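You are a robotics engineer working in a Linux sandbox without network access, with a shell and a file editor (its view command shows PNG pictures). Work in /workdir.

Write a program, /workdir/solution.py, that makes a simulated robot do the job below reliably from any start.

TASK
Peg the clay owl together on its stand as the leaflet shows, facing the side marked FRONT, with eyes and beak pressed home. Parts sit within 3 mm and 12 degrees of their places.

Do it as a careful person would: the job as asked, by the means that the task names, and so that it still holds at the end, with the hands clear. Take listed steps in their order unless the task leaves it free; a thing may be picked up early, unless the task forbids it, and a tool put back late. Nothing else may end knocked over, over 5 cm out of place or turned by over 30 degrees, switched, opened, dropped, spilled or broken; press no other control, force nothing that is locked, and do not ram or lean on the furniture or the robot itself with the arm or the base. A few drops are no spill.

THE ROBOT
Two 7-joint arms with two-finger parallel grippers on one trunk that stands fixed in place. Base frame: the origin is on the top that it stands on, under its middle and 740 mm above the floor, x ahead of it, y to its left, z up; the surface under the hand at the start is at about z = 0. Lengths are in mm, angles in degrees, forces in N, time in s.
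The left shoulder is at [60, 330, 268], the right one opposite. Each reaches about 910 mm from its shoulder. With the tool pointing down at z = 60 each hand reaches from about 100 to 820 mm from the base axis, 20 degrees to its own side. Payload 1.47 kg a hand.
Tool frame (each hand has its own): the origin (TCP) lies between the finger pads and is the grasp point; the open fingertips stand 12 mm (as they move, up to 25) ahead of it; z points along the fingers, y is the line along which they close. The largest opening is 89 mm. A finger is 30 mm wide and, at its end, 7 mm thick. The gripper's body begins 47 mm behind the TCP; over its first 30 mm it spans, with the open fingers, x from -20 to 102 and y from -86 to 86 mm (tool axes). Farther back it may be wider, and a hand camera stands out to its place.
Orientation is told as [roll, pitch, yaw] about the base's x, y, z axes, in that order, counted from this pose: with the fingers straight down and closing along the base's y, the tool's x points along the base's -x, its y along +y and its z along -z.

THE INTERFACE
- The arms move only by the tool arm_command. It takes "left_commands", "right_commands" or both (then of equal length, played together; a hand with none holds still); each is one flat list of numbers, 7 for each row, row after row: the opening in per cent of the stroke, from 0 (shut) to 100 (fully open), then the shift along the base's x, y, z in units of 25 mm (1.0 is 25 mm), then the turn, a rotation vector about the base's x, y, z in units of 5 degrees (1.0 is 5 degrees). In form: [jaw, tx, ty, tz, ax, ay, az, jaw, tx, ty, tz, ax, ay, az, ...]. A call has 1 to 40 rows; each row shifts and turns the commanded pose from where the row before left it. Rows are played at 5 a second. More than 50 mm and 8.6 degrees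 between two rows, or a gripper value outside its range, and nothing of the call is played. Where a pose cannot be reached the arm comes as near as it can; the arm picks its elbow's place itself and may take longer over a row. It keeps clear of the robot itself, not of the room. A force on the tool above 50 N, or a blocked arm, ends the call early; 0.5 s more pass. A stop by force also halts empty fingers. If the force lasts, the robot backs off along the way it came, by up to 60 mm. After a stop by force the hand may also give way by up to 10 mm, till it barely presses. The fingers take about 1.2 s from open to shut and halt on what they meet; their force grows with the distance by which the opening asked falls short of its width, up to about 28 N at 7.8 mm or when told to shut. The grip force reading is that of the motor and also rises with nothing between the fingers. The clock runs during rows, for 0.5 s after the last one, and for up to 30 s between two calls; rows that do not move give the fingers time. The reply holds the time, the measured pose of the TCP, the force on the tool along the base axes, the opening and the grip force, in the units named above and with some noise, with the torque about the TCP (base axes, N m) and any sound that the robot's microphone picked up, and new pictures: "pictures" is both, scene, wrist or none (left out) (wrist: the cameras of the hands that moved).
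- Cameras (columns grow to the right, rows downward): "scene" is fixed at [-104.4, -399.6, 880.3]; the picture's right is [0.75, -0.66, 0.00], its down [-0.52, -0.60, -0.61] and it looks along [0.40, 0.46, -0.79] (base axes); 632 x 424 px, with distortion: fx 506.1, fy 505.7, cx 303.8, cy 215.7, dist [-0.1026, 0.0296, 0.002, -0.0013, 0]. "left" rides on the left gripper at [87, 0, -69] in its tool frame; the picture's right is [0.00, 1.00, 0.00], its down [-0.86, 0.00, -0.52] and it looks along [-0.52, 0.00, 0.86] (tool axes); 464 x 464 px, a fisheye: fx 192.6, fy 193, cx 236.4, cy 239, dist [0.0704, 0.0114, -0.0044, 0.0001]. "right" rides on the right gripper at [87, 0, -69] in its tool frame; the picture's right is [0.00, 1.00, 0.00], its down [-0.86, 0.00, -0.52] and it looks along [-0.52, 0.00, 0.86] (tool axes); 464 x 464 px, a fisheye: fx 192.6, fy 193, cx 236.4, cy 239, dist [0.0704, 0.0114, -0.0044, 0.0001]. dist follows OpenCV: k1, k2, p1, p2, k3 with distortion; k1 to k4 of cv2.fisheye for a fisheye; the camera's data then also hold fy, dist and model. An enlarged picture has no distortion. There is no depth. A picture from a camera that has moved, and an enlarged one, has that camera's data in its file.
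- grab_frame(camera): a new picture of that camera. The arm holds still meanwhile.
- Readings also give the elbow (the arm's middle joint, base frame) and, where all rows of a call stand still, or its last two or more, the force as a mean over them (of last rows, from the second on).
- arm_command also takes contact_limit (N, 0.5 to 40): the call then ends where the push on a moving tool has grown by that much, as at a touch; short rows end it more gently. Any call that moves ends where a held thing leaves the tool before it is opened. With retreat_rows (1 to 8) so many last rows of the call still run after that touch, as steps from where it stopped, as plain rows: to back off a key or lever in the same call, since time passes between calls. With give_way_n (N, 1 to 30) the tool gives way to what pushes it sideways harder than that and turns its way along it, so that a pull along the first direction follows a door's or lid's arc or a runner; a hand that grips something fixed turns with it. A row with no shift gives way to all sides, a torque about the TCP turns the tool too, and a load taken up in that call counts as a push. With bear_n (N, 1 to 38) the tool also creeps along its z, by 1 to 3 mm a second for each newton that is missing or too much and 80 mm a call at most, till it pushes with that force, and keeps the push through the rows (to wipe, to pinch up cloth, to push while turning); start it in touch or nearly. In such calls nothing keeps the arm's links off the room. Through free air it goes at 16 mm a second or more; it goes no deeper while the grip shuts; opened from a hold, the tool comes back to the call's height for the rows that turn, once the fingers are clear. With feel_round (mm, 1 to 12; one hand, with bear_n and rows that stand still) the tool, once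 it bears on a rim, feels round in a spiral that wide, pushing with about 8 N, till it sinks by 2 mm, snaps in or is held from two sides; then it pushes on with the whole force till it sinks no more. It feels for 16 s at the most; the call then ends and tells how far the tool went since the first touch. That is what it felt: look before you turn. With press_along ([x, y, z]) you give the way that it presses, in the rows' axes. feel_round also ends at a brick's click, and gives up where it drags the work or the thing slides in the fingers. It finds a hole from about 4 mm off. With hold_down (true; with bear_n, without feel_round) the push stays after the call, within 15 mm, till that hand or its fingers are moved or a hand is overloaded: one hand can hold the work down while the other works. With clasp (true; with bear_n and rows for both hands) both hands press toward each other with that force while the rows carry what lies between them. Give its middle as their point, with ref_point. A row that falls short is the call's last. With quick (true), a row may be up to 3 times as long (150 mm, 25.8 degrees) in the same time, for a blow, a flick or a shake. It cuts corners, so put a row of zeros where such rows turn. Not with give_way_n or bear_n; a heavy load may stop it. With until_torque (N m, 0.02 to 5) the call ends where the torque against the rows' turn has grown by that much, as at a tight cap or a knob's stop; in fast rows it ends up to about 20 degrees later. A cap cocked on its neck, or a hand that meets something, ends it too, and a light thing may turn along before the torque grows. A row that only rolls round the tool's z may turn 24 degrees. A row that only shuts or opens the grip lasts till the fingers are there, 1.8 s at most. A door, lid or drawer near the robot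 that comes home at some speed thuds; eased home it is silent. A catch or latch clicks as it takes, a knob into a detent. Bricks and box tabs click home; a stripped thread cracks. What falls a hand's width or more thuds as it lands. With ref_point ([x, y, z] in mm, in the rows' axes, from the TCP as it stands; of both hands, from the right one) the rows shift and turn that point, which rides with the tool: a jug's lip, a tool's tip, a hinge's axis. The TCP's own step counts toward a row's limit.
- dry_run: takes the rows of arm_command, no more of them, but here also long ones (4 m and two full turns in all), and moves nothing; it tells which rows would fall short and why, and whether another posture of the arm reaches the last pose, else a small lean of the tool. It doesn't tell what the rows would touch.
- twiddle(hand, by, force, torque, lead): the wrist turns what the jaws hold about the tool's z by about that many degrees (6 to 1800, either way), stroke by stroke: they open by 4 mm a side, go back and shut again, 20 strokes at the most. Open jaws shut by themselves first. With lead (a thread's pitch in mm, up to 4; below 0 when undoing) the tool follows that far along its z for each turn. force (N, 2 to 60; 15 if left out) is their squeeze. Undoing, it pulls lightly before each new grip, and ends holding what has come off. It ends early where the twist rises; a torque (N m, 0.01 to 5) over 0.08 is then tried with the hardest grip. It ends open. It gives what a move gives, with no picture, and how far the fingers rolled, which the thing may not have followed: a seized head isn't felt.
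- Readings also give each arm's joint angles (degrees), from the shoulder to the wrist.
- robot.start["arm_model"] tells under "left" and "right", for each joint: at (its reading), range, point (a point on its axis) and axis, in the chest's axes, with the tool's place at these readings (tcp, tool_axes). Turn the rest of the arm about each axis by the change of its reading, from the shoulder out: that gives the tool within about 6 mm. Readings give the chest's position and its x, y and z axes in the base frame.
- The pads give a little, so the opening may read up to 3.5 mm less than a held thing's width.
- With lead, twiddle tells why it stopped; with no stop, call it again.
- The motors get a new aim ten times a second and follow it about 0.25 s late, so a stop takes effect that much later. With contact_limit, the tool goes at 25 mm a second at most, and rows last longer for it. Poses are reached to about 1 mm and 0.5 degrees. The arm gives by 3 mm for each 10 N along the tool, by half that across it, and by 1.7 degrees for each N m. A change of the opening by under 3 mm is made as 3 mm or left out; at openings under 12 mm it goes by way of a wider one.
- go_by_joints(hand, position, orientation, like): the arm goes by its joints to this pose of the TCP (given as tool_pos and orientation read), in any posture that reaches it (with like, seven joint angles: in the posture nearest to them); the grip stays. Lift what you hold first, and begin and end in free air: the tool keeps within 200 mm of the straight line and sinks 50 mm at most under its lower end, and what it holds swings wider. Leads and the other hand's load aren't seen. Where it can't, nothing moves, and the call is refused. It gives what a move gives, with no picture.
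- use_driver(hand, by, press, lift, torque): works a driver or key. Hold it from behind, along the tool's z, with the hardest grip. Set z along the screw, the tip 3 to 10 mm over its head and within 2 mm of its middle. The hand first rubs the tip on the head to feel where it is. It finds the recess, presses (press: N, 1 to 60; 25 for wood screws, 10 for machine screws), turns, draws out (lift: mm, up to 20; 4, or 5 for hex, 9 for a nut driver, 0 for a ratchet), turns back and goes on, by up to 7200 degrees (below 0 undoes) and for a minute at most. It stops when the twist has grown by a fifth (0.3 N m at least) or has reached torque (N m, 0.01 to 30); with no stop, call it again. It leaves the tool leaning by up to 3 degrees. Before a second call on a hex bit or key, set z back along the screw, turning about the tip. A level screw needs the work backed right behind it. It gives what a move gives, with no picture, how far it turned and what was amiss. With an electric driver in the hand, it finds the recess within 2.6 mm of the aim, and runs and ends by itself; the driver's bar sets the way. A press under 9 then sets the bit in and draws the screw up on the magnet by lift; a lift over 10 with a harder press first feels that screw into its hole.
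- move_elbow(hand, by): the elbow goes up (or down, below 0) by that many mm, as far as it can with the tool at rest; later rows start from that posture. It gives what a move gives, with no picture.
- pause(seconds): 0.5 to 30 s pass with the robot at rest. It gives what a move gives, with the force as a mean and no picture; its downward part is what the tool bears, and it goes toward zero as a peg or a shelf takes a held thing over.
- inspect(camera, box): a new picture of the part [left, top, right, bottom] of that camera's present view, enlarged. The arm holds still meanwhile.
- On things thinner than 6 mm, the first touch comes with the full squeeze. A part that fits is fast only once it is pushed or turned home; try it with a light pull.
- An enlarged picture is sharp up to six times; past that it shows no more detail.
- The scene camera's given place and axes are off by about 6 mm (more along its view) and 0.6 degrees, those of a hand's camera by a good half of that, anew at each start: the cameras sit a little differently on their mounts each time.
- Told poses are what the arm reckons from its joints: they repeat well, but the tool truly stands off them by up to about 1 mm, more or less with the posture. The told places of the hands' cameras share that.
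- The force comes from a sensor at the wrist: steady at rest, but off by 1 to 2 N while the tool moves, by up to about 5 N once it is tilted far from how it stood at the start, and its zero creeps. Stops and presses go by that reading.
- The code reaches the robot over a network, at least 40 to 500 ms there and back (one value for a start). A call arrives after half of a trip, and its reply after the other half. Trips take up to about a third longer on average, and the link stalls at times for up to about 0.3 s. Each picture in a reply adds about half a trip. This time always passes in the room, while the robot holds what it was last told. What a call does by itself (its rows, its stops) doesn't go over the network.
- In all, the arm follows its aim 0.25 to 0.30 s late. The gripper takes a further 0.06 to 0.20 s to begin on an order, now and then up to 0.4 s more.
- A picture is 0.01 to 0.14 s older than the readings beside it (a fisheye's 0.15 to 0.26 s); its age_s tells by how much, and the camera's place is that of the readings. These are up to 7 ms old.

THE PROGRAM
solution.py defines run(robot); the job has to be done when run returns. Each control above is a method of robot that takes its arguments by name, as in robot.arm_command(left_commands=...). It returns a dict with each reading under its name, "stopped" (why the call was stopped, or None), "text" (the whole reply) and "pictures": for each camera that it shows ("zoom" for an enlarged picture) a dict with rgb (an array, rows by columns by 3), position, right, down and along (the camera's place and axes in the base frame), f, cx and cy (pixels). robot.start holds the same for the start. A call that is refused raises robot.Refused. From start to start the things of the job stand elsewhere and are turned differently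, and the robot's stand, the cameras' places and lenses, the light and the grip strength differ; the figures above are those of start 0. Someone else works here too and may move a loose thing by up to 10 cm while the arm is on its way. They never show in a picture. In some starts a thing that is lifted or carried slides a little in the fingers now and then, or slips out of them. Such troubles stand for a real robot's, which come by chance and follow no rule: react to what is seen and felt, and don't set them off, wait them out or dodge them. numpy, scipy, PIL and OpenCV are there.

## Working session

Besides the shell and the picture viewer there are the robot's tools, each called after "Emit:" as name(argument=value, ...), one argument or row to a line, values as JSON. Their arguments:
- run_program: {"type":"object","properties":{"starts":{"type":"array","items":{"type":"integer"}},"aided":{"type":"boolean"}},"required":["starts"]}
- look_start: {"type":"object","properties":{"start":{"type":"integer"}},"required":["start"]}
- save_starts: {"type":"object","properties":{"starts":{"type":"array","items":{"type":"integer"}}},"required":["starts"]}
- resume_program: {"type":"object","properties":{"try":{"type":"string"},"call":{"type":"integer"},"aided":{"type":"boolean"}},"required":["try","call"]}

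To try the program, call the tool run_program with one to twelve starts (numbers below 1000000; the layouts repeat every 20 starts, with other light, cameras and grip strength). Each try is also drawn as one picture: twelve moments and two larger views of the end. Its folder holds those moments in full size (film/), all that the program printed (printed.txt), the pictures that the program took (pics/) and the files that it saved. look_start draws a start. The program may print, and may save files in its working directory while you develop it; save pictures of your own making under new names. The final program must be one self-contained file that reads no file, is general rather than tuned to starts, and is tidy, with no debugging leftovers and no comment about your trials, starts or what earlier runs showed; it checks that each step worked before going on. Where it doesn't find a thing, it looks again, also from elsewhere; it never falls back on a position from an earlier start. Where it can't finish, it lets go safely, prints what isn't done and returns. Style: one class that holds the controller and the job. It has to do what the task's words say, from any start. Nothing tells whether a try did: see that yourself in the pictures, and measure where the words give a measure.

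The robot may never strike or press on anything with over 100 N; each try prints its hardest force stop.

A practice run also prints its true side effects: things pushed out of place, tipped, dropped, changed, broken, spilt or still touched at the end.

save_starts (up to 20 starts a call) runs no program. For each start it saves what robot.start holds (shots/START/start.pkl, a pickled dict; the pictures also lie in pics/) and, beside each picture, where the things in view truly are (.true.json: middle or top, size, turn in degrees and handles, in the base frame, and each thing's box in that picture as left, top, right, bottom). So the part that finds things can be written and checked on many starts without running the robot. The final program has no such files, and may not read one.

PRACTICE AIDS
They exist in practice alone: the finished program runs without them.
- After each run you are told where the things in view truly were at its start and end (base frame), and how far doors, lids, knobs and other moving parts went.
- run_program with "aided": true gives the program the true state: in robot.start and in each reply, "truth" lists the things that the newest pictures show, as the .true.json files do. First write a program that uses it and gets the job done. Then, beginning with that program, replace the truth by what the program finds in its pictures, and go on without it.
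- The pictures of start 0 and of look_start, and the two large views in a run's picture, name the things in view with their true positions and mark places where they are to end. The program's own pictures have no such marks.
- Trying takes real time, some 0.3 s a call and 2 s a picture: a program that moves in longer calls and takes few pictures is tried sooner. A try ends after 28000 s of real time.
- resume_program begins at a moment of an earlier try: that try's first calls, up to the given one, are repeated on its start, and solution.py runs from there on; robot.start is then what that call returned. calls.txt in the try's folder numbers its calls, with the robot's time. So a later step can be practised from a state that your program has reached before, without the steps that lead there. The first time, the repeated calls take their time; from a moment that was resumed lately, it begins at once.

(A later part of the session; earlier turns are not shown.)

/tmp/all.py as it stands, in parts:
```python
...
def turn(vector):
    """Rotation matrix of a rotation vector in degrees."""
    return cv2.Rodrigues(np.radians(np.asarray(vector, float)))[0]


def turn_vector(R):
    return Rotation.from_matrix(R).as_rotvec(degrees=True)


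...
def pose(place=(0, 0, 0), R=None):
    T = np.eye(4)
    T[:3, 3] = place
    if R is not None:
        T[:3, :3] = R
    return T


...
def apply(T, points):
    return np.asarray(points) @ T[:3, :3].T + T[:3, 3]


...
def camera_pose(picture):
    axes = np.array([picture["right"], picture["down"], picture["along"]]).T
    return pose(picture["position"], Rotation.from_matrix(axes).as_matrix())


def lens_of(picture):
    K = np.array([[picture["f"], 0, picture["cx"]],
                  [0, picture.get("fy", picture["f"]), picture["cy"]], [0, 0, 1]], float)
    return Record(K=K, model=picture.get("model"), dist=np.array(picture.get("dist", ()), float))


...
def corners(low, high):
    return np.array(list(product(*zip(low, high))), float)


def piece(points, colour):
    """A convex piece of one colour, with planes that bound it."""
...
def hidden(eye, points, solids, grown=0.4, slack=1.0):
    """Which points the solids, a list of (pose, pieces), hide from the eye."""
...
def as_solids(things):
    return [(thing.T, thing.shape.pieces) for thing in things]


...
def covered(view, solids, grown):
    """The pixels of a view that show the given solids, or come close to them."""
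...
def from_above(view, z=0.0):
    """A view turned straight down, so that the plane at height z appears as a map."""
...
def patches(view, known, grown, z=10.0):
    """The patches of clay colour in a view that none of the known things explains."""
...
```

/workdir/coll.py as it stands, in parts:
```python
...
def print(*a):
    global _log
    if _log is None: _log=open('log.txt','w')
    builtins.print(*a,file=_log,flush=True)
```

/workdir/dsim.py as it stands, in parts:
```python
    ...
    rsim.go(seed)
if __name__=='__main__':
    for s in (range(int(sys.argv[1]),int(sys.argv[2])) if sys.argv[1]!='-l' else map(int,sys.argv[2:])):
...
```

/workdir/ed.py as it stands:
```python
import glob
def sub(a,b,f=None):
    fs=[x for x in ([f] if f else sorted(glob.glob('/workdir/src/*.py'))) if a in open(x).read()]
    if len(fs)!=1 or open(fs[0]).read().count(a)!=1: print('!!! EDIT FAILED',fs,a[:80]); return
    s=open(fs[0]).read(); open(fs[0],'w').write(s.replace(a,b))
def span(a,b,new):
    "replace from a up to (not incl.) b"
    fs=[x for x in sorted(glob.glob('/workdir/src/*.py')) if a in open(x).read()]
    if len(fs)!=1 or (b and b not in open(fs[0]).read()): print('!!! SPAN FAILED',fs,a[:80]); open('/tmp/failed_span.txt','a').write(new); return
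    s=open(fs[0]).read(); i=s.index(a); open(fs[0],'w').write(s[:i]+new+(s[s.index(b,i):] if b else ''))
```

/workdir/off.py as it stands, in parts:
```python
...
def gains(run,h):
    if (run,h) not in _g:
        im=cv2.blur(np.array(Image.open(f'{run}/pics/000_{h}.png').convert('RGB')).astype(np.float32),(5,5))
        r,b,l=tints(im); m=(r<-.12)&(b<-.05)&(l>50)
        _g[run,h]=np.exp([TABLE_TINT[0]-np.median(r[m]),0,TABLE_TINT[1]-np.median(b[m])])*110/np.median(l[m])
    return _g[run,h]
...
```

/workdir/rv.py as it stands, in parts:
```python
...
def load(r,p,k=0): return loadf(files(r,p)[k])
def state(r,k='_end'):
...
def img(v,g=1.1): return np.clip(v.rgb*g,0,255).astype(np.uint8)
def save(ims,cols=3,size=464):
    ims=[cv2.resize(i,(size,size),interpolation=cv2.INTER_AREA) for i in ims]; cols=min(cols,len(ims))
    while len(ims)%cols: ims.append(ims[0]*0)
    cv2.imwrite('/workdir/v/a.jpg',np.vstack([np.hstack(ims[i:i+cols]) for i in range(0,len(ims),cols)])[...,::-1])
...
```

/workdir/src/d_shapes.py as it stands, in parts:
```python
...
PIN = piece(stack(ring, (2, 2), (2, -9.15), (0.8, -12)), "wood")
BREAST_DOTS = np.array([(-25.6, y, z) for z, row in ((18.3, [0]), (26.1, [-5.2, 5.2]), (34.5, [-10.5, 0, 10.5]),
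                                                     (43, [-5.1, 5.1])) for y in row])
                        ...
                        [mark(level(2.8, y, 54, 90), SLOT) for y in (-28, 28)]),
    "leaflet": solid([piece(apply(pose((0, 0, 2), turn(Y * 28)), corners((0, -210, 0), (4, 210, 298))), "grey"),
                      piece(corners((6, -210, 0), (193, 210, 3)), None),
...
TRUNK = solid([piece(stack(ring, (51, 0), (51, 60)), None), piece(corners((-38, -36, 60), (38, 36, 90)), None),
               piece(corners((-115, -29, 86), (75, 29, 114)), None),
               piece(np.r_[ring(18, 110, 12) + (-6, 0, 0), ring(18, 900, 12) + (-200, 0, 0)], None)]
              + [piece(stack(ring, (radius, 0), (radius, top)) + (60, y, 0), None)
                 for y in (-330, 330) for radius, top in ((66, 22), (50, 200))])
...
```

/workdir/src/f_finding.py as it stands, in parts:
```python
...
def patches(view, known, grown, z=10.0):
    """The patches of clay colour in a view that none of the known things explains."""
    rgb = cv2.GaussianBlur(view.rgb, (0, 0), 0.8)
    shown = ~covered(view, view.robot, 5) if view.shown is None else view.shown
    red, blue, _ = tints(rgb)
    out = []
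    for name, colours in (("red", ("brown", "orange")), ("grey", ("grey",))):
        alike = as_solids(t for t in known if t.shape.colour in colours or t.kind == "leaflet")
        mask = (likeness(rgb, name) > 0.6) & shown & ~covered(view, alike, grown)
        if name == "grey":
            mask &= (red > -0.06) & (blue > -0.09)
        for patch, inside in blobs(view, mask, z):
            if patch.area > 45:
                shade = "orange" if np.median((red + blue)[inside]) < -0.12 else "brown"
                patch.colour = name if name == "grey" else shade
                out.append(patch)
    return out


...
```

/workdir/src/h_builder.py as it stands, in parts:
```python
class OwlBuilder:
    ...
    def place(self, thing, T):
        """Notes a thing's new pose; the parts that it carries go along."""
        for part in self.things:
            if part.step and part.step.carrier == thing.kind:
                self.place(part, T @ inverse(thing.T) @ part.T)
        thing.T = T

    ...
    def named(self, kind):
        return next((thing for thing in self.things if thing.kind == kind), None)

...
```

```bash
cd /workdir; grep -n "    def " src/h_builder.py | tail -32; sed -n '/def look_round/,$p' src/h_builder.py
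```

```text
245:    def track(self, hand, joints, way):
252:    def tracks_out(self, hand, way):
263:    def stage(self, hand, way):
284:    def crowds(self, hand, track):
292:    def view_of(self, camera, picture):
299:    def camera(self, hand):
302:    def frame(self, hand):
305:    def zoom(self, hand, point, size):
313:    def sees(self, hand, point, solids, farthest=420):
320:    def aim(self, points, earlier=(), hands=HANDS, heights=(52, 75), distance=250, but=None, other=None):
344:    def look_round(self, points, size, count, views=(), **options):
355:    def find_room(self, frames):
366:    def find_fixtures(self, frames):
372:    def fit_fixture(self, thing, views, turns, mounts=None):
386:    def finger_view(self, hand):
392:    def calibrate(self):
413:    def overlook(self, spread):
427:    def in_sight(self, frame, points, farthest, but=None):
432:    def search(self, earlier):
446:    def missing(self):
450:    def spots(self, frames):
471:    def supports(self):
474:    def new_eye_signs(self, views, z):
478:    def guesses_at(self, spot, seen, kinds):
491:    def look_at(self, spot, waiting):
501:    def examine(self, spot, waiting):
520:    def find_breast(self, body, views):
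531:    def take_in(self, thing, views):
543:    def gather(self, frames=()):
570:    def forget(self, thing):
575:    def unmoved(self, frame):
588:    def get_bearings(self):
    def look_round(self, points, size, count, views=(), **options):
        """Adds enlarged views of one or more points, from different sides, till there are so many."""
        views = list(views)
        for _ in range(count - len(views)):
            hand = self.aim(points, views, **options)
            if hand:
                views.append(self.zoom(hand, np.atleast_2d(points)[0], size))
        return views

    # ------------------------------------------------------------ learning what is where

    def find_room(self, frames):
        """Finds the walls, the stand, the leaflet and the peg blocks, as far as they are not known."""
        self.edges, (left_wall, right_wall) = table_edges(frames)
        (_, right), (far, left) = self.edges
        spans = (((far - 8, -2000, -50), (2000, 2000, 2000)),
                 ((-2000, left - 5, -50), (2000, 2000, 2000 if left_wall else 60)),
                 ((-2000, -2000, -50), (2000, right + 5, 2000 if right_wall else 60)))
        self.walls = [box(np.eye(4), *span) for span in spans]
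        self.wall_solids = [(np.eye(4), [piece(corners(*span), None) for span in spans])]
        self.find_fixtures(frames)

    def find_fixtures(self, frames):
        for kind in FOOTPRINTS:
            T = None if self.named(kind) else find_fixture(kind, frames, self.standing(), self.edges)
            if T is not None:
                self.things.append(new_thing(kind, T, (8, 8, 0.25, 0.1, 0.1, 4)))

    def fit_fixture(self, thing, views, turns, mounts=None):
        """Fits a large thing closely, trying it turned in so many ways."""
        trials = [new_thing(thing.kind, thing.T @ spin(Z * 360 * k / turns), thing.doubt) for k in range(turns)]
        for trial in trials:
            trial.mounts = mounts and dict(mounts)
            adjust([trial], views, self.standing(thing), (14, 9, 6, 3, 2, 1, 1), trial.mounts)
        best = max(trials, key=lambda trial: trial.agreement)
        LOG("fixture", thing.kind, best.T[:3, 3], [round(t.agreement, 2) for t in trials])  #DEV
        if not mounts: SHOW(thing.kind, views, [best])  #DEV
        if best.agreement > 0.4:
            thing.T, thing.agreement = best.T, best.agreement
            if mounts:
                mounts.update(best.mounts)

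    def finger_view(self, hand):
        """A camera's view of its own fingertips, as if the hand were high above the room."""
        view = self.zoom(hand, apply(self.tool(hand), (15, 0, 5)), 135)
        view.T, view.slack, view.robot = ALOFT @ inverse(self.tool(hand)) @ view.T, (0.15, 0.05), []
        return view

    def calibrate(self):
        """Measures the stand, and by it and the fingers how each camera sits on its hand."""
        stand, views, close = self.named("stand"), [], []
        self.mounts = {hand: np.eye(4) for hand in HANDS}
        for hand in HANDS:
            self.set_jaws(hand, STROKE)
            own = []
            for count, heights in ((2, (60, 85)), (4, (38, 50))):
                own = self.look_round(apply(stand.T, 45 * Z), 200, count, own, hands=[hand], heights=heights, but=stand)
                close.append(self.finger_view(hand))
            views += own
            self.make_way(hand, None)
        self.fit_fixture(stand, views, 4, self.mounts)
        for view in views + close:
            view.T = view.T @ self.mounts[view.hand]
        fingers = Record(shape=FINGER_SIDES, T=ALOFT, doubt=(0.01, 0.01))
        adjust([stand, fingers], views + close, self.standing(stand), (4, 3, 2, 1, 1), self.mounts)
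        SHOW("calib", views + close, [stand, fingers]) if not setattr(fingers, "kind", "stand") else 0; LOG("fingers", fingers.agreement, stand.T[:3, 3])  #DEV
        LOG("mounts", [(m[:3, 3], turn_vector(m[:3, :3])) for m in self.mounts.values()])  #DEV
        return stand.agreement > 0.6

    def overlook(self, spread):
        """Wide views from above of the whole table, and of the places where things were lost."""
        frames = []
        (_, right), (far, left) = self.edges
        for hand, y in (("left", min(left - 250, 280)), ("right", max(right + 250, -280))):
            for x in (170, far - 300):
                point = np.array([x, y, 0]) + self.random.uniform(-spread, spread, 3) * [1, 2, 0]
                if self.aim(point, hands=[hand], heights=(80,), distance=380):
                    frames.append(self.frame(hand))
        while self.lost:
            hand = self.aim(middle_of(self.lost.pop()) * (1, 1, 0) + 10 * Z, heights=(80, 60), distance=300)
            frames += [self.frame(hand)] if hand else []
        return frames

    def in_sight(self, frame, points, farthest, but=None):
        eye, solids = frame.T[:3, 3], frame.robot + as_solids(t for t in self.things if t is not but)
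        return ((angle_between(points - eye, frame.T[:3, 2]) < 58) & (norm(points - eye) < farthest)
                & ~hidden(eye, points, solids, 3, 25))

    def search(self, earlier):
        """More wide views, of the places that the earlier ones show least."""
        (_, right), (far, left) = self.edges
        places = np.array(list(product(np.arange(0, far - 20, 30), np.arange(right + 30, min(left, 600), 30), [10])))
        near, frames = np.exp(-(norm(places[:, None] - places) / 90) ** 2), []
        odds = np.where(hidden(np.array([100, 0, 900]), places, as_solids(self.things)), 0.05, 1)
        for _ in range(4):
            shown = sum(self.in_sight(frame, places, 520) for frame in earlier + frames)
            k = (near @ (odds * 0.2 ** shown) * self.random.uniform(0.8, 1, len(places))).argmax()
            odds *= 1 - 0.9 * near[k]
            hand = self.aim(places[k], heights=(80, 55), distance=380)
            frames += [self.frame(hand)] if hand else []
        return frames

    def missing(self):
        kinds = [step.kind for step in STEPS]
        return [kind for kind in SHAPES if sum(t.kind == kind for t in self.things) < kinds.count(kind)]

    def spots(self, frames):
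        """Places where wide views show clay that belongs to no known thing, the likeliest first."""
        spots = []
        for frame in frames:
            for patch in patches(from_above(frame), self.things, 5):
                place = patch.place[:2]
                if (place > np.maximum(self.edges[0] + 15, (-60, -900))).all() and (place < self.edges[1] - 20).all():
                    spot = next((s for s in spots if s.colour == patch.colour
                                 and off_line(patch, s.place) < 12 + 0.4 * np.sqrt(s.area)), None)
                    if spot is None:
                        spots.append(spot := Record(**vars(patch), lines=[], views=[]))
                    spot.lines.append(patch)
                    place = crossing(spot.lines)
                    spot.place = place if 0 < place[2] < 130 else min(spot.lines, key=lambda p: p.way[2]).place
                    spot.area = np.median([p.area for p in spot.lines])
        for spot in spots:
            smear = spot.area < 900 and distance_to(as_solids(self.supports()), spot.place) < 12
            doubt = 1 if spot.colour != "grey" else 20 if smear else 2
            spot.odds = min(spot.area, 300) * min(len(spot.lines), 3) / doubt
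        return sorted(spots, key=lambda spot: -spot.odds)

    def supports(self):
        return [t for t in self.things if t.kind in ("stand", "low block", "tall block")]

    def new_eye_signs(self, views, z):
        parts = as_solids(t for t in self.things if t.shape.grips)
        return [sign for sign in eye_signs(views, z) if distance_to(parts, sign.place) > 3]

    def guesses_at(self, spot, seen, kinds):
        """Kinds and poses of parts that may lie at a spot, going by the patches seen in each of its views."""
        for sign in self.new_eye_signs(spot.views, spot.place[2]) if "eye" in kinds and spot.area < 1200 else ():
            if norm(sign.place - spot.place) < 35:
                yield from product(["eye"], sign.poses)
        sets = [s for s in product(*[s[:4] for s in seen if s]) if len(s) > 1]
        if sets:
            lines = min(sets, key=lambda s: sum(off_line(p, crossing(s)) + 0.1 * off_line(p, spot.place) for p in s))
            area = max(p.area for p in lines)
            kinds.sort(key=lambda k: abs(np.log(SHAPES[k].area / area))
                       + 3 * np.mean([SHAPES[k].colour != p.colour for p in lines]))
            yield from first_guesses(kinds, spot.views, self.things, crossing(lines), area, self.random)

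    def look_at(self, spot, waiting):
        """Adds a view of a spot from a new side; the waiting spots share the look."""
        hand = self.aim(spot.place + 8 * Z, spot.views)
        for s in [spot] + waiting if hand else ():
            sight = self.camera(hand).T[:3, 3] - s.place
            if s is spot or (len(s.views) < 2 and len(s.lines) > 1 and unit(sight)[2] > 0.7
                             and self.sees(hand, s.place + 15 * Z, as_solids(self.things))
                             and all(angle_between(sight, v.T[:3, 3] - s.place) > 30 for v in s.views)):
                s.views.append(self.zoom(hand, s.place, 50 + np.sqrt(s.area)))

    def examine(self, spot, waiting):
        """Looks closely at a spot, from more sides where it is not clear, and takes in the parts that lie there."""
        grey = spot.colour == "grey"
        for count, enough in ((2, 0.8), (3, 0.7), (5, 0.55)):
            while kinds := [kind for kind in self.missing() if (SHAPES[kind].colour == "grey") == grey]:
                for _ in range(count - len(spot.views)):
                    self.look_at(spot, waiting)
                seen = [[p for p in patches(view, self.things, 1.5, spot.place[2])
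                         if (p.colour == "grey") == grey and p.area > 70
                         and off_line(p, spot.place) < 20 + 0.4 * np.sqrt(spot.area)] for view in spot.views]
                thing = best_fit(self.guesses_at(spot, seen, kinds), spot.views, self.things)
                if thing: LOG("examine", spot.place, spot.colour, round(spot.area), len(spot.views), (thing.kind, round(thing.agreement, 2), middle_of(thing), round(angle_between(thing.T[:3, 2], Z)), lowest(thing.shape, thing.T).round(1))); SHOW("examine", spot.views, [thing])  #DEV
                if thing and thing.agreement > enough:
                    self.take_in(thing, spot.views)
                elif thing and thing.agreement > 0.3 or count == 2 and any(seen):
                    break
                else:
                    return

    def find_breast(self, body, views):
        """Tells the body's front from its back by the dots, looking from more sides till they show."""
        sides = body.T, body.T @ spin(Z * 180)
        for _ in range(6):
            contrasts = [max(filter(None, (breast_contrast(T, view) for view in views)), default=1.04) for T in sides]
            LOG("dots", np.round(contrasts, 2), len(views))  #DEV
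            body.T = sides[np.argmax(contrasts)]
            if max(contrasts) > 1.1:
                return
            views = self.look_round(apply(body.T, BREAST_SPAN), 100, len(views) + 1, views, heights=(30, 45))

    def take_in(self, thing, views):
        """Adds a part to the known things."""
        height = lowest(thing.shape, thing.T)
        if abs(height) < 2.4:
            thing.T = shifted(thing.T, -Z * height * 0.8)
        if thing.shape.twins == 0:
            thing.T = min((thing.T @ spin(Z * a) for a in range(180)), key=lambda T: abs(T[2, 0]))
        self.things.append(thing)
        if thing.kind == "body":
            self.find_breast(thing, views)
        thing.step = next((step for step in STEPS if not self.seated(step) and self.sits(thing, step)), None)

    def gather(self, frames=()):
        """Looks for the parts whose places are not known, from new places each time."""
        earlier = []
        for attempt in range(5):
            if not self.missing():
                return
            if attempt or not frames:
                frames = self.search(earlier) if attempt % 3 else self.overlook(25 * attempt)
            earlier += frames
            for frame in frames:
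                self.unmoved(frame)
            self.find_fixtures(frames)
            spots = []
            for thing in self.supports():
                if not thing.agreement or attempt and "eye" in self.missing():
                    size = 2.3 * thing.shape.reach
                    views = self.look_round(middle_of(thing), size, 2 + attempt, distance=300, but=thing)
                    spots += self.new_eye_signs(views, 30)[:4]
                    if not thing.agreement:
                        self.fit_fixture(thing, views, 2 // thing.shape.twins)
            spots += self.spots(frames)[:18]
            LOG("spots", [(s.place.round(), s.colour, round(s.area), len(s.lines)) for s in spots])  #DEV
            while spots:
                spot = spots.pop(0)
                if all(norm(middle_of(t) - spot.place) > 0.6 * t.shape.reach for t in self.things if t.shape.grips):
                    self.examine(spot, spots[:12])

    def forget(self, thing):
        LOG("forget", thing.kind)  #DEV
        self.lost += [t for t in self.things if t is thing and t.shape.grips]
        self.things = [t for t in self.things if t is not thing]

    def unmoved(self, frame):
        """Forgets the loose things that a wide view shows to be gone; tells whether all are still there."""
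        gone = []
        for thing in self.standing():
            points = apply(thing.T, thing.shape.core)
            shown = self.in_sight(frame, points, 25 * thing.shape.reach, thing)
            bare = likeness(sample(frame.rgb, project(frame, points)[None])[0], "green") > 0.5
            if thing.step is None and thing.kind != "stand" and (bare & shown).sum() > 0.35 * len(points):
                gone.append(thing)
        for thing in gone:
            self.forget(thing)
        return not gone

    def get_bearings(self):
        """Learns the room and the cameras' mounts, and finds all parts; tells whether the stand was found."""
        frames = list(self.first_views.values())
        self.find_room(frames)
        for attempt in range(3):
            if self.named("stand") and self.calibrate():
                frames = self.overlook(0)
                self.forget(self.named("leaflet"))
                self.find_room(frames + [self.first_views["scene"]])
                self.gather(frames)
                return True
            frames += self.overlook(30 * attempt)
            self.things = []
            self.find_room(frames)
        return False
```

```bash
cd /workdir; sed -n 97,112p runs/032_start500/log.txt | cut -c1-260; echo ...; tail -5 runs/032_start500/log.txt | cut -c1-200; echo; grep -n "STEP" runs/032_start509/log.txt | head -14 | cut -c1-80; awk '/STEP 11/{f=1} f' runs/032_start509/log.txt | head -30 | cut -c1-220
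```

```text
 544 c291 INJECT body [338.55 149.77 243.89]
 545 c292 SOUND heard 'thud'
 551 c298 LOST body 0.0
 551 c298 forget body
 571 c311 spots [(array([ 411., -275.,   24.]), 'grey', 325, 2), (array([ -39., -361.,   10.]), 'grey', 58, 1), (array([ 344., -213.,   22.]), 'grey', 112, 4), (array([ 428., -171.,    5.]), 'grey', 108, 3), (array([ 432., -212.,   19.]), 'grey', 108, 2), (arr
 610 c322 no route right 74 238
 619 c322 no route right 96 300
 625 c322 no route left 175 12
 656 c334 examine [ 428.19 -171.01    4.94] grey 108 3 ('body', 0.09, array([ 404.25, -183.71,   27.42]), 109, 0.9)
 708 c359 spots [(array([ 344., -212.,   21.]), 'grey', 176, 2), (array([ 404., -274.,   10.]), 'grey', 479, 1), (array([ 430., -248.,   10.]), 'grey', 116, 1), (array([ 427., -225.,   10.]), 'grey', 101, 1)]
 766 c384 no route right 57 165
 783 c392 spots [(array([ -36., -327.,   10.]), 'grey', 154, 1), (array([-44., 337.,  10.]), 'grey', 128, 1)]
 796 c394 no route right 67 260
 801 c394 no route left 195 5
 808 c394 no route right 75 300
 811 c394 no route left 214 34
...
2628 c1062 no route right 115 300
2631 c1062 no route left 194 16
2633 c1062 no route right 103 291
2635 c1062 no route left 199 4
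2688 c1088 END {'arm_command': [561, 1359.4], 'inspect': [407, 206.5], 'grab_frame': [101, 57.8], 'dry_run': [13, 2.1], 'pause': [6, 5.2]} clock 2711.6

22: 175 c85 ==== STEP 0 foot clock 188.0
49: 324 c164 ==== STEP 1 foot clock 349.0
69: 415 c214 ==== STEP 2 tail clock 450.3
102: 576 c297 ==== STEP 3 body clock 629.2
148: 880 c439 ==== STEP 4 wing clock 957.4
178:1130 c576 ==== STEP 5 wing clock 1228.6
222:1407 c676 ==== STEP 6 head clock 1468.7
266:1793 c848 ==== STEP 7 eye clock 1843.7
289:1935 c925 ==== STEP 8 eye clock 1999.0
313:2091 c1007 ==== STEP 9 beak clock 2182.1
336:2235 c1087 ==== STEP 10 tuft clock 2335.8
361:2397 c1178 ==== STEP 11 tuft clock 2518.0
367:2459 c1219 ==== STEP 11 tuft clock 2592.8
373:2519 c1259 ==== STEP 11 tuft clock 2667.7
2397 c1178 ==== STEP 11 tuft clock 2518.0
2410 c1187 spots [(array([ 362., -275.,   24.]), 'grey', 268, 2), (array([ 297., -203.,   10.]), 'grey', 179, 1), (array([ 387., -215.,   26.]), 'grey', 86, 2), (array([ 385., -176.,   25.]), 'grey', 79, 2), (array([ 387
2424 c1195 spots [(array([-30., 315.,  27.]), 'grey', 106, 2), (array([ -42., -358.,   10.]), 'grey', 146, 1), (array([ 363., -272.,   10.]), 'grey', 243, 1), (array([ 367., -292.,   10.]), 'grey', 149, 1), (array([ 394.
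2438 c1203 spots [(array([ 361., -273.,   25.]), 'grey', 261, 3), (array([ 301., -204.,   21.]), 'grey', 125, 3), (array([ 377., -226.,   10.]), 'grey', 436, 1), (array([ 388., -212.,   22.]), 'grey', 66, 2), (array([ 38
2447 c1211 spots [(array([ -54., -361.,   10.]), 'grey', 122, 1), (array([ 363., -275.,   20.]), 'grey', 227, 2), (array([ 301., -204.,   22.]), 'grey', 136, 2), (array([ 389., -214.,   21.]), 'grey', 75, 2), (array([ 38
2459 c1219 spots [(array([ -39., -343.,   10.]), 'grey', 139, 1), (array([-38., 333.,  10.]), 'grey', 71, 1), (array([ 369., -278.,   10.]), 'grey', 217, 1), (array([ 305., -206.,   10.]), 'grey', 104, 1), (array([ 393.,
2459 c1219 ==== STEP 11 tuft clock 2592.8
2469 c1227 spots [(array([ -41., -361.,   10.]), 'grey', 84, 1), (array([ 362., -275.,   22.]), 'grey', 263, 2), (array([ 298., -202.,   10.]), 'grey', 201, 1), (array([ 388., -215.,   22.]), 'grey', 85, 2), (array([ 388
2481 c1235 spots [(array([-39., 328.,  10.]), 'grey', 108, 1), (array([ -40., -346.,   10.]), 'grey', 70, 1), (array([ 362., -274.,   21.]), 'grey', 177, 2), (array([ 300., -205.,   19.]), 'grey', 90, 2), (array([ 391., 
2496 c1243 spots [(array([ -40., -343.,   10.]), 'grey', 153, 1), (array([ 359., -274.,   26.]), 'grey', 353, 2), (array([ 301., -202.,   18.]), 'grey', 143, 2), (array([ 387., -214.,   19.]), 'grey', 103, 2), (array([ 3
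2507 c1251 spots [(array([-47., 339.,  10.]), 'grey', 164, 1), (array([ 360., -276.,   20.]), 'grey', 214, 2), (array([ 298., -205.,   21.]), 'grey', 140, 2), (array([ 387., -222.,   16.]), 'grey', 49, 3), (array([ 382.,
2519 c1259 spots [(array([-38., 328.,  10.]), 'grey', 173, 1), (array([ -40., -351.,   10.]), 'grey', 169, 1), (array([-51., 354.,  10.]), 'grey', 52, 1), (array([ 361., -275.,   21.]), 'grey', 215, 2), (array([ 299., -2
2519 c1259 ==== STEP 11 tuft clock 2667.7
2528 c1267 spots [(array([-49., 341.,  10.]), 'grey', 121, 1), (array([ 361., -275.,   24.]), 'grey', 272, 2), (array([ 387., -217.,   23.]), 'grey', 109, 2), (array([ 298., -203.,   10.]), 'grey', 189, 1), (array([ 387.
2539 c1275 spots [(array([ 366., -275.,   10.]), 'grey', 268, 1), (array([ 300., -206.,   21.]), 'grey', 99, 2), (array([ 393., -213.,   10.]), 'grey', 67, 1), (array([ 392., -252.,   10.]), 'grey', 64, 1), (array([ 390.
2551 c1283 spots [(array([-49., 353.,  10.]), 'grey', 72, 1), (array([ 360., -275.,   19.]), 'grey', 183, 3), (array([ 385., -217.,   16.]), 'grey', 191, 2), (array([ 301., -203.,   21.]), 'grey', 138, 2), (array([ 380.,
2560 c1291 spots [(array([ -41., -367.,   10.]), 'grey', 57, 1), (array([-33., 347.,  10.]), 'grey', 56, 1), (array([ 360., -273.,   10.]), 'grey', 300, 1), (array([ 297., -200.,   10.]), 'grey', 155, 1), (array([ 391., 
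2571 c1299 spots [(array([ -40., -353.,   10.]), 'grey', 155, 1), (array([-41., 327.,  10.]), 'grey', 57, 1), (array([-55., 286.,  10.]), 'grey', 48, 1), (array([ 363., -275.,   21.]), 'grey', 218, 2), (array([ 300., -20
2571 c1299 ==== STEP 11 tuft clock 2734.7
2579 c1307 spots [(array([ -41., -364.,   10.]), 'grey', 77, 1), (array([ 362., -275.,   24.]), 'grey', 254, 2), (array([ 298., -203.,   10.]), 'grey', 192, 1), (array([ 364., -295.,   10.]), 'grey', 108, 1), (array([ 39
2588 c1315 spots [(array([ 362., -275.,   21.]), 'grey', 220, 2), (array([ 300., -205.,   18.]), 'grey', 107, 2), (array([ 389., -214.,   21.]), 'grey', 71, 2), (array([ 386., -174.,   18.]), 'grey', 57, 2), (array([ 388
2600 c1323 spots [(array([ -39., -341.,   10.]), 'grey', 209, 1), (array([ 300., -204.,   21.]), 'grey', 124, 2), (array([ 390., -181.,   10.]), 'grey', 75, 1)]
2610 c1331 spots [(array([ -37., -366.,   10.]), 'grey', 113, 1), (array([ 362., -275.,   21.]), 'grey', 270, 2), (array([ 296., -203.,   10.]), 'grey', 189, 1), (array([ 392., -214.,   10.]), 'grey', 66, 1), (array([ 38
2625 c1340 spots [(array([ -23., -318.,   36.]), 'grey', 141, 2), (array([-27., 327.,  10.]), 'grey', 187, 1), (array([ 361., -274.,   24.]), 'grey', 156, 3), (array([ 300., -205.,   23.]), 'grey', 97, 2), (array([ 393.,
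2629 c1342 END {'arm_command': [766, 1591.2], 'inspect': [203, 114.5], 'grab_frame': [320, 171.4], 'dry_run': [35, 6.1], 'pause': [18, 16.7]} clock 2820.0
```

```bash
cd /workdir; sed -n 1,75p src/f_finding.py; ls runs/032_start500 runs/032_start500/film
```

```text
# ---------------------------------------------------------------- finding things in pictures

MAP_CORNER, MAP_SIZE, MAP_STEP = np.array([-150.0, 850.0]), (550, 850), 2.0
OUTLINE_SWELL = 0.15  # an outline may show so much too wide or too narrow all round
FOOTPRINTS = {  # kind: (height, middle, size, turns) of the patch that it shows from above
    "stand": (20, 0, (150, 150), range(-45, 45, 5)),
    "leaflet": (0, 18, (36, 420), range(-30, 31, 2)),
    "low block": (20, 0, (95, 200), range(-90, 90, 4)),
    "tall block": (10, 0, (75, 100), range(-90, 90, 6)),
}


def new_thing(kind, T, doubt=(5, 10)):
    """A thing at pose T, which may be off by about doubt (mm, degrees)."""
    return Record(kind=kind, shape=SHAPES[kind], T=T, doubt=doubt, agreement=0.0, seen=0,
                  step=None, snapped=False, pressed=0)


def middle_of(thing):
    return apply(thing.T, thing.shape.middle)


def lowest(shape, T):
    return apply(T, shape.hull)[:, 2].min()


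def as_solids(things):
    return [(thing.T, thing.shape.pieces) for thing in things]


def nudged(T, step):
    return pose(T[:3, 3] + step[:3], turn(step[3:]) @ T[:3, :3])


def edge_terms(thing, view, solids, reach):
    """The thing's edges in a view: points, their pull on the picture, how far off they lie, and weights."""
    points, normals, colours = outline(thing.shape, thing.T, view, solids)
    if not len(points):
        return None
    points = apply(thing.T, points)
    scale = view.lens.K[0, 0] / ((points.mean(0) - view.T[:3, 3]) @ view.T[:3, 2])
    pixels, pull = pixel_pull(view, points, normals)
    reach = int(np.clip(reach * scale, 3, 45))
    miss, sure = find_edges(view, pixels, normals, colours, reach)
    detail = colours != thing.shape.colour
    return Record(points=points, pull=pull, miss=miss, detail=detail, scale=scale,
                  weight=sure * np.where(detail, 0.5, 0.15) / (1 + (4 * miss / reach) ** 2),
                  met=(sure > 0.08) & (np.abs(miss) < max(1.2, 0.3 * scale)))


def adjust(things, views, others, reaches, mounts=None):
    """Fits the poses of things to their edges in the views, while each view may be off by its slack.

    With mounts, the places of the cameras on the hands are fitted too.  Sets each thing's agreement."""
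    views = [Record(**vars(view)) for view in views]
    doubts = [t.doubt for t in things] + [v.slack for v in views] + [(4, 0.5) if mounts else (1e-4, 1e-4)] * 2
    stiffness = np.concatenate([np.repeat(d, 6 // len(d)) for d in doubts]) ** -2.0
    moved = np.zeros(len(stiffness))
    for reach in reaches:
        H, G = np.diag(stiffness), -stiffness * moved
        for i, thing in enumerate(things):
            solids = as_solids(t for t in things + others if t is not thing)
            met, detail = [np.zeros(0, bool)], [np.zeros(0, bool)]
            for j, view in enumerate(views):
                terms = edge_terms(thing, view, solids + view.robot, reach)
                if terms:
                    on_thing, on_view = (np.c_[terms.pull, np.radians(np.cross(terms.points - centre, terms.pull))]
                                         for centre in (thing.T[:3, 3], view.T[:3, 3]))
                    J = np.zeros((len(on_view), len(doubts), 6))
                    J[:, i], J[:, len(things) + j] = on_thing, -on_view
                    J[:, HANDS.index(view.hand) - 2] = (-on_view.reshape(-1, 3) @ view.T[:3, :3]).reshape(-1, 6)
                    J = J.reshape(len(J), -1)
                    rim = terms.weight * ~terms.detail
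runs/032_start500:
calls.txt
dbg
film
film.png
log.txt
pics
printed.txt
solution.py
state0.pkl
state1.pkl
state2.pkl
state3.pkl
state_end.pkl

runs/032_start500/film:
00_0s.png
01_51s.png
02_125s.png
03_220s.png
04_360s.png
05_565s.png
06_881s.png
07_1092s.png
08_1362s.png
09_1690s.png
10_2211s.png
11_2712s.png
```

```bash
cd /workdir; grep -n "tuft" runs/032_start509/log.txt | head -12 | cut -c1-200; ls runs/032_start509/pics | tail -3; grep -n -E "^ *118[0-7]" runs/032_start509/calls.txt | cut -c1-150; python3 - <<'E'
import cv2,numpy as np,glob
a=[cv2.imread(f) for f in ['runs/032_start500/film/05_565s.png',sorted(glob.glob('runs/032_start509/film/*'))[-1]]]
print([x.shape for x in a])
cv2.imwrite('v/a.jpg',np.hstack(a))
E
```

```text
18: 145 c70 examine [134.08  14.19   4.55] brown 115 2 ('tuft', 0.96, array([134.91,  14.45,   6.2 ]), 95, 0.1)
21: 175 c85 examine [486.65 122.61   1.6 ] brown 84 2 ('tuft', 0.98, array([481.74, 127.17,   6.22]), 95, 0.1)
111: 614 c322 forget tuft
240:1537 c752 examine [ 120.93 -100.34    3.76] brown 75 2 ('tuft', 0.99, array([116.14, -94.55,   6.51]), 95, 0.4)
242:1562 c758 forget tuft
336:2235 c1087 ==== STEP 10 tuft clock 2335.8
342:2299 c1127 PLAN tuft left pass 15.4 [116.14 -94.55   6.16] tilts [4.0, 91.0] origin [17.2   0.16 19.93] 9
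343:2308 c1133   refit tuft 1 [(0.99, 165)] [-0.16  0.02 -0.1 ] 0.20436627133948274
346:2315 c1139   refit tuft 1 [(0.97, 116)] [ 0.07  0.1  -0.07] 2.74155254295297
348:2336 c1148   refit tuft 2 [(0.98, 217)] [-0.13 -0.16 -0.32] 1.4420969100104597
351:2345 c1154   refit tuft 1 [(0.89, 112)] [-0.19  0.08  0.15] 0.6074237692659553
353:2366 c1164   refit tuft 2 [(0.95, 137), (0.95, 301)] [ 0.14 -0.19  0.17] 0.1124498262636306
997_right.png
999_right.json
999_right.png
1180:1180 2526.3 s arm_command
1181:1181 2526.5 s grab_frame
1182:1182 2528.9 s arm_command
1183:1183 2529.0 s grab_frame
1184:1184 2533.1 s arm_command
1185:1185 2533.3 s grab_frame
1186:1186 2535.8 s arm_command
1187:1187 2535.9 s grab_frame
[(400, 640, 3), (400, 640, 3)]
```

View /workdir/v/a.jpg

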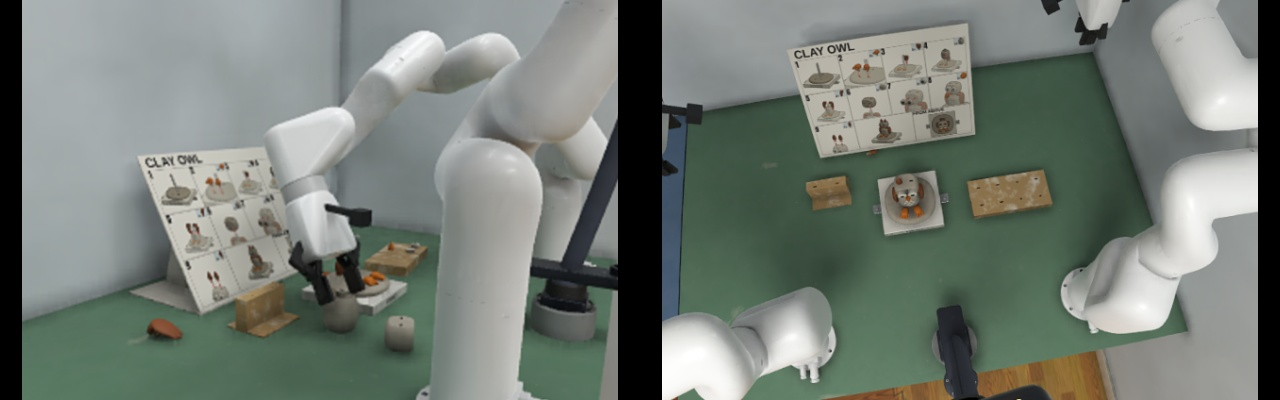

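```bash
cd /workdir; sed -n 75,120p src/f_finding.py; sed -n '/def view_of/,/def look_round/p' src/h_builder.py; cat sim.py | head -30; cat runs/032_start509/pics/1187_*.json; ls runs/032_start509/pics | grep -E "^118"
```

```text
                    rim = terms.weight * ~terms.detail
                    share = J.T @ rim / (rim.sum() + (OUTLINE_SWELL * terms.scale) ** -2)
                    H += J.T @ (J * terms.weight[:, None]) - np.outer(share, rim @ J)
                    G += J.T @ (terms.weight * terms.miss) - share * (rim @ terms.miss)
                    met.append(terms.met)
                    detail.append(terms.detail)
            met, detail = np.concatenate(met), np.concatenate(detail)
            worth = np.where(detail, min(4, 0.5 * (~detail).sum() / max(detail.sum(), 1) + 0.2), 1)
            thing.agreement, thing.seen = (met * worth).sum() / max(worth.sum(), 1), len(met)
        step = np.linalg.solve(H, G)
        moved += step
        step = step.reshape(-1, 6)
        for item, by in zip(things + views, step):
            item.T = nudged(item.T, by)
        for hand, by in zip(HANDS, step[-2:]) if mounts else ():
            mounts[hand] = mounts[hand] @ nudged(np.eye(4), by)
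            for view in views:
                if view.hand == hand:
                    view.T = view.T @ nudged(np.eye(4), by)


def covered(view, solids, grown):
    """The pixels of a view that show the given solids, or come close to them."""
    height, width = view.rgb.shape[:2]
    grid = np.dstack(np.meshgrid(np.arange(1.5, width, 4), np.arange(1.5, height, 4)))
    points = view.T[:3, 3] + 2000 * rays(view, grid)
    mask = hidden(view.T[:3, 3], points, solids, grown).reshape(grid.shape[:2])
    return cv2.resize(mask.astype(np.float32), None, fx=4, fy=4)[:height, :width] > 0.2


def from_above(view, z=0.0):
    """A view turned straight down, so that the plane at height z appears as a map."""
    eye = view.T[:3, 3]
    f = (eye[2] - z) / MAP_STEP
    cx, cy = (eye[:2] - MAP_CORNER) * [1, -1] / MAP_STEP
    grid = np.dstack(np.meshgrid(*map(np.arange, MAP_SIZE))) * [MAP_STEP, -MAP_STEP] + MAP_CORNER
    pixels = project(view, np.dstack([grid, np.full(grid.shape[:2], z)]))
    if view.shown is None:
        view.shown = np.uint8(~covered(view, view.robot, 8) & (view.rgb.max(-1) > 12))
        view.shown = cv2.erode(view.shown, np.ones((5, 5), np.uint8), borderValue=0)
    lens = Record(K=np.array([[f, 0, cx], [0, f, cy], [0, 0, 1]]), model=None, dist=())
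    return Record(T=pose(eye, np.diag([1.0, -1, -1])), lens=lens, robot=[],
                  rgb=sample(view.rgb, pixels), shown=sample(view.shown, pixels) > 0)


def table_edges(views):
    def view_of(self, camera, picture):
        T = camera_pose(picture)
        if camera in HANDS:
            T = pose((self.tool(camera) @ self.told_mounts[camera])[:3, 3], T[:3, :3]) @ self.mounts[camera]
        return Record(rgb=np.float32(picture["rgb"] * self.gains[camera]), T=T, lens=lens_of(picture), hand=camera,
                      robot=robot_solids(self.reply) + [(np.eye(4), TRUNK.pieces)], slack=(0.6, 0.06), shown=None)

    def camera(self, hand):
        return Record(T=self.tool(hand) @ self.told_mounts[hand] @ self.mounts[hand], lens=self.lenses[hand])

    def frame(self, hand):
        return self.view_of(hand, self.robot.grab_frame(camera=hand)["pictures"][hand])

    def zoom(self, hand, point, size):
        """An enlarged view of what lies within so many mm about a point."""
        camera = self.camera(hand)
        half = np.clip(np.arctan(size / 2 / norm(point - camera.T[:3, 3])) * camera.lens.K[0, 0], 38, 130)
        middle = np.clip(project(camera, point), half, 464 - half)
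        edges = np.r_[middle - half, middle + half].round().astype(int).tolist()
        return self.view_of(hand, self.robot.inspect(camera=hand, box=edges)["pictures"]["zoom"])

    def sees(self, hand, point, solids, farthest=420):
        camera = self.camera(hand).T
        way = point - camera[:3, 3]
        return (norm(way) < farthest and angle_between(way, camera[:3, 2]) < 45
                and not hidden(camera[:3, 3], point + 12 * all_round(6), robot_solids(self.reply), 6).any()
                and not hidden(camera[:3, 3], point[None], solids).any())

    def aim(self, points, earlier=(), hands=HANDS, heights=(52, 75), distance=250, but=None, other=None):
        """Brings a free hand's camera to where it sees the points from a new side; gives that hand, or None."""
        self.map_obstacles()
        points = np.atleast_2d(points)
        hands = [hand for hand in hands if not self.held[hand]]
        solids = as_solids(t for t in self.things if t is not but) + [(np.eye(4), TRUNK.pieces)]
        solids += robot_solids(self.reply, [hand for hand in HANDS if hand not in hands])
        sides = []
        for around, height in product(np.arange(0, 360, 15) + self.random.uniform(0, 15), heights):
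            side = turn(Z * around) @ turn(-Y * height) @ X
            cost = 25 * hidden(points[0] + side * distance, points, solids, 1.0, 3.0).mean()
            for view in earlier:
                cost += 12 * ramp(abs(unit(view.T[:3, 3] - points[0]) @ side), 0.4, 1) ** 2
            sides.append((cost, side))
        sides.sort(key=lambda s: s[0])
        for chosen, reach in ((sides[:len(sides) // 2], distance), (sides, 1.4 * distance)):
            cameras = np.array([pose(points[0] + side * reach, turn_onto(Z, -side)) for _, side in chosen])
            cameras = (cameras[:, None] @ CAMERA_TURNS).reshape(-1, 4, 4)
            costs = np.repeat([cost for cost, _ in chosen], len(CAMERA_TURNS))
            hand = self.go_to_any({h: (cameras @ inverse(self.told_mounts[h]), costs) for h in hands}, other)
            if hand:
                return hand
        return None

    def look_round(self, points, size, count, views=(), **options):
import os;os.environ['OPENBLAS_NUM_THREADS']='1'
"offline planner test with truth"
import warnings;warnings.simplefilter('ignore')
import glob,sys,json,pickle,time
_s=''.join(open(f).read() for f in sorted(glob.glob('/workdir/src/[a-z]_*.py')));open('/tmp/all.py','w').write(_s);exec(compile(_s,'/tmp/all.py','exec'))
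np.set_printoptions(precision=2,suppress=True,linewidth=200,legacy='1.25')
def orientation_of(T): return Rotation.from_matrix(T[:3,:3]@TOOL_DOWN).as_euler('xyz',degrees=True)
import traceback
def LOG(*a):
    if os.environ.get('V'): print(*a)
def SHOW(*a): pass
def truth(n):
    T={}
    for c in('scene','left','right'):
        for t in json.load(open(f'shots/{n}/pics/000_{c}.true.json'))['things']: T[t['name'],tuple(t['centre'])]=t
    return list(T.values())
class Fake:
    class Refused(Exception): pass
    def __init__(s,n): s.start=pickle.load(open(f'shots/{n}/start.pkl','rb')); s.r=dict(s.start,stopped=None); s.n=0
    def arm_command(s,**k):
        s.r=dict(s.r,text='');s.n+=1
        for hand in HANDS:
            if hand+'_commands' in k:
                T=tool_pose(s.r,hand);W=[]
                for r in np.reshape(k[hand+'_commands'],(-1,7)):
                    assert norm(r[1:4])<=2 and norm(r[4:])*5<=8.6
                    T=pose(T[:3,3]+r[1:4]*25,turn(r[4:]*5)@T[:3,:3]);W.append(T);s.rows+=1
                s.r[hand+'_joint angles']=follow(hand,s.r[hand+'_joint angles'],W)[-1,0];s.r[hand+'_tool_pos']=T[:3,3];s.r[hand+'_orientation']=orientation_of(T);s.r[hand+'_width']=r[0]*.888 if r[0] else s.shut(hand)
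        return s.r
    rows=0
1180_left.json
1180_left.png
1182_left.json
1182_left.png
1184_right.json
1184_right.png
1186_right.json
1186_right.png
1188_left.json
1188_left.pngcat: 'runs/032_start509/pics/1187_*.json': No such file or directory
```

```bash
cd /workdir; cp -r src old/src_i; cat > t1.py <<'E'
from rv import *
def pic(b,f):
    j=json.load(open(f[:-3]+'json')); j['rgb']=cv2.imread(f)[...,::-1]; hand='left' if 'left' in f else 'right'
    return Record(rgb=np.float32(j['rgb']*b.gains[hand]),T=camera_pose(j)@b.mounts[hand],lens=lens_of(j),hand=hand,robot=[(np.eye(4),TRUNK.pieces)],slack=(.6,.06),shown=None)
if __name__=='__main__':
    b=state('032.509'); print(b.named('leaflet').T[:3,3],turn_vector(b.named('leaflet').T[:3,:3]))
    fs=[f for f in sorted(glob.glob('runs/032_start509/pics/1[12]??_*.png')) if 'zoom' not in f and 1178<int(f.split('/')[-1][:4])<1220]
    ims=[]
    for f in fs:
        v=pic(b,f); m=from_above(v)
        print(f[-15:],v.T[:3,3].round(),[(p.place.round(),round(p.area)) for p in patches(m,b.things,5) if p.colour!='grey' and p.place[0]>480])
        im=img(m); c=covered(m,as_solids([b.named('leaflet')]),5); im[c&~cv2.erode(np.uint8(c),np.ones((3,3),np.uint8)).astype(bool)]=(255,0,0)
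        ims.append(cv2.resize(im[310:410,290:390],None,fx=4,fy=4))
    save(ims[:12],6,250)
E
python3 t1.py
```

```text
[526.  60.   0.] [0. 0. 0.]
s/1180_left.png [291. 327. 373.] []
s/1182_left.png [416. 318. 373.] []
/1184_right.png [ 224. -297.  375.] []
/1186_right.png [ 396. -224.  375.] []
s/1188_left.png [277. 361. 322.] []
/1190_right.png [ 232. -256.  322.] []
s/1192_left.png [201.  97. 321.] []
s/1194_left.png [241. 364. 321.] []
s/1198_left.png [ 182. -128.  201.] []
```

View /workdir/v/a.jpg

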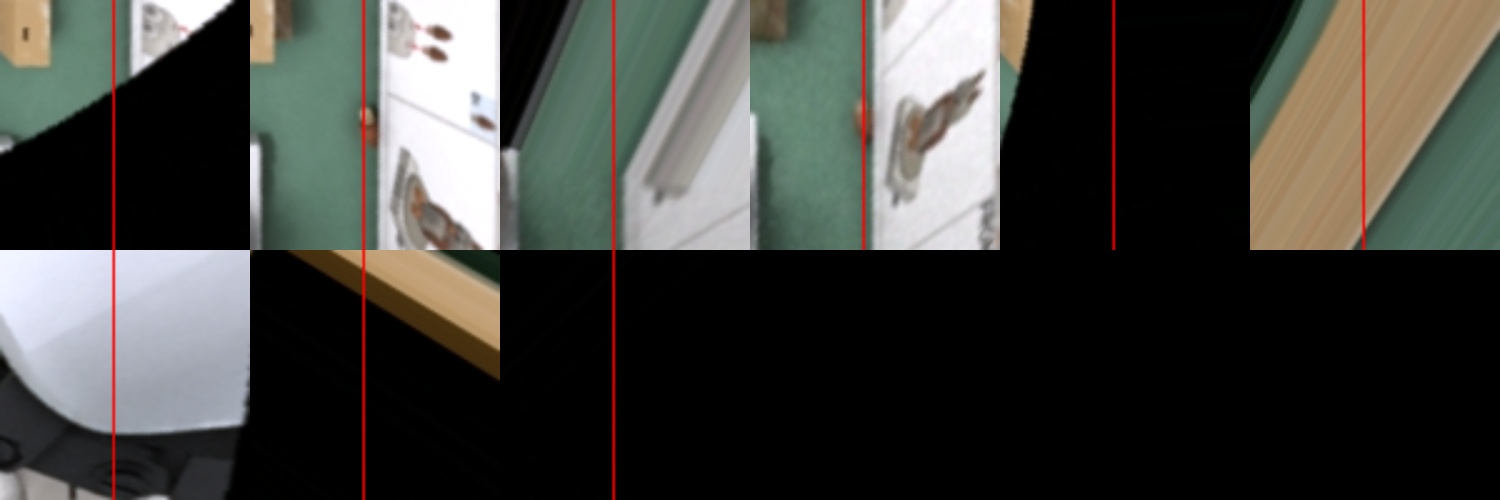

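```bash
cd /workdir; python3 - <<'E'
from ed import *
sub('''        alike = as_solids(t for t in known if t.shape.colour in colours or t.kind == "leaflet")
''','''        alike = as_solids(t for t in known if t.shape.colour in colours)
        alike += [(t.T, [DRAWINGS]) for t in known if t.kind == "leaflet"]
''')
sub('''BREAST_DOTS = np''','''LEAFLET_FACE = pose((0, 0, 2), turn(Y * 28))
DRAWINGS = piece(apply(LEAFLET_FACE, corners((0, -207, 25), (4, 207, 298))), None)
BREAST_DOTS = np''')
sub('''piece(apply(pose((0, 0, 2), turn(Y * 28)), corners((0, -210, 0)''','''piece(apply(LEAFLET_FACE, corners((0, -210, 0)''')
E
python3 t1.py
cat > t2.py <<'E'
from t1 import *
for r in sorted(glob.glob('runs/03[12]_*')+glob.glob('runs/026_*')):
    n=r[5:].replace('_start','.'); b=state(n,0); L=b.named('leaflet'); out=[]
    for f in sorted(glob.glob(r+'/pics/0[0-8]?_*t.png'))[2:8]:
        v=pic(b,f); m=from_above(v); 
        if v.T[2,2]>-.9: continue
        out+=[(p.place[:2].round(),round(p.area)) for p in patches(m,b.things,5) if p.colour!='grey' and hidden(m.T[:3,3],p.place[None],as_solids([L]),15)[0]]
    print(n,out)
E
python3 t2.py
```

```text
[526.  60.   0.] [0. 0. 0.]
s/1180_left.png [291. 327. 373.] []
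s/1182_left.png [416. 318. 373.] [(array([525., 128.,  10.]), 101)]
/1184_right.png [ 224. -297.  375.] []
/1186_right.png [ 396. -224.  375.] [(array([520., 121.,  10.]), 83)]
s/1188_left.png [277. 361. 322.] []
/1190_right.png [ 232. -256.  322.] []
s/1192_left.png [201.  97. 321.] []
s/1194_left.png [241. 364. 321.] []
s/1198_left.png [ 182. -128.  201.] []
026.201 []
026.203 []
026.204 []
026.211 []
026.212 []
026.213 []
026.216 []
026.219 []
031.403 []
031.405 []
031.406 []
031.410 []
031.414 []
031.417 []
031.418 []
032.500 []
032.501 []
032.503 []
032.507 []
032.508 []
032.509 []
032.515 []
```

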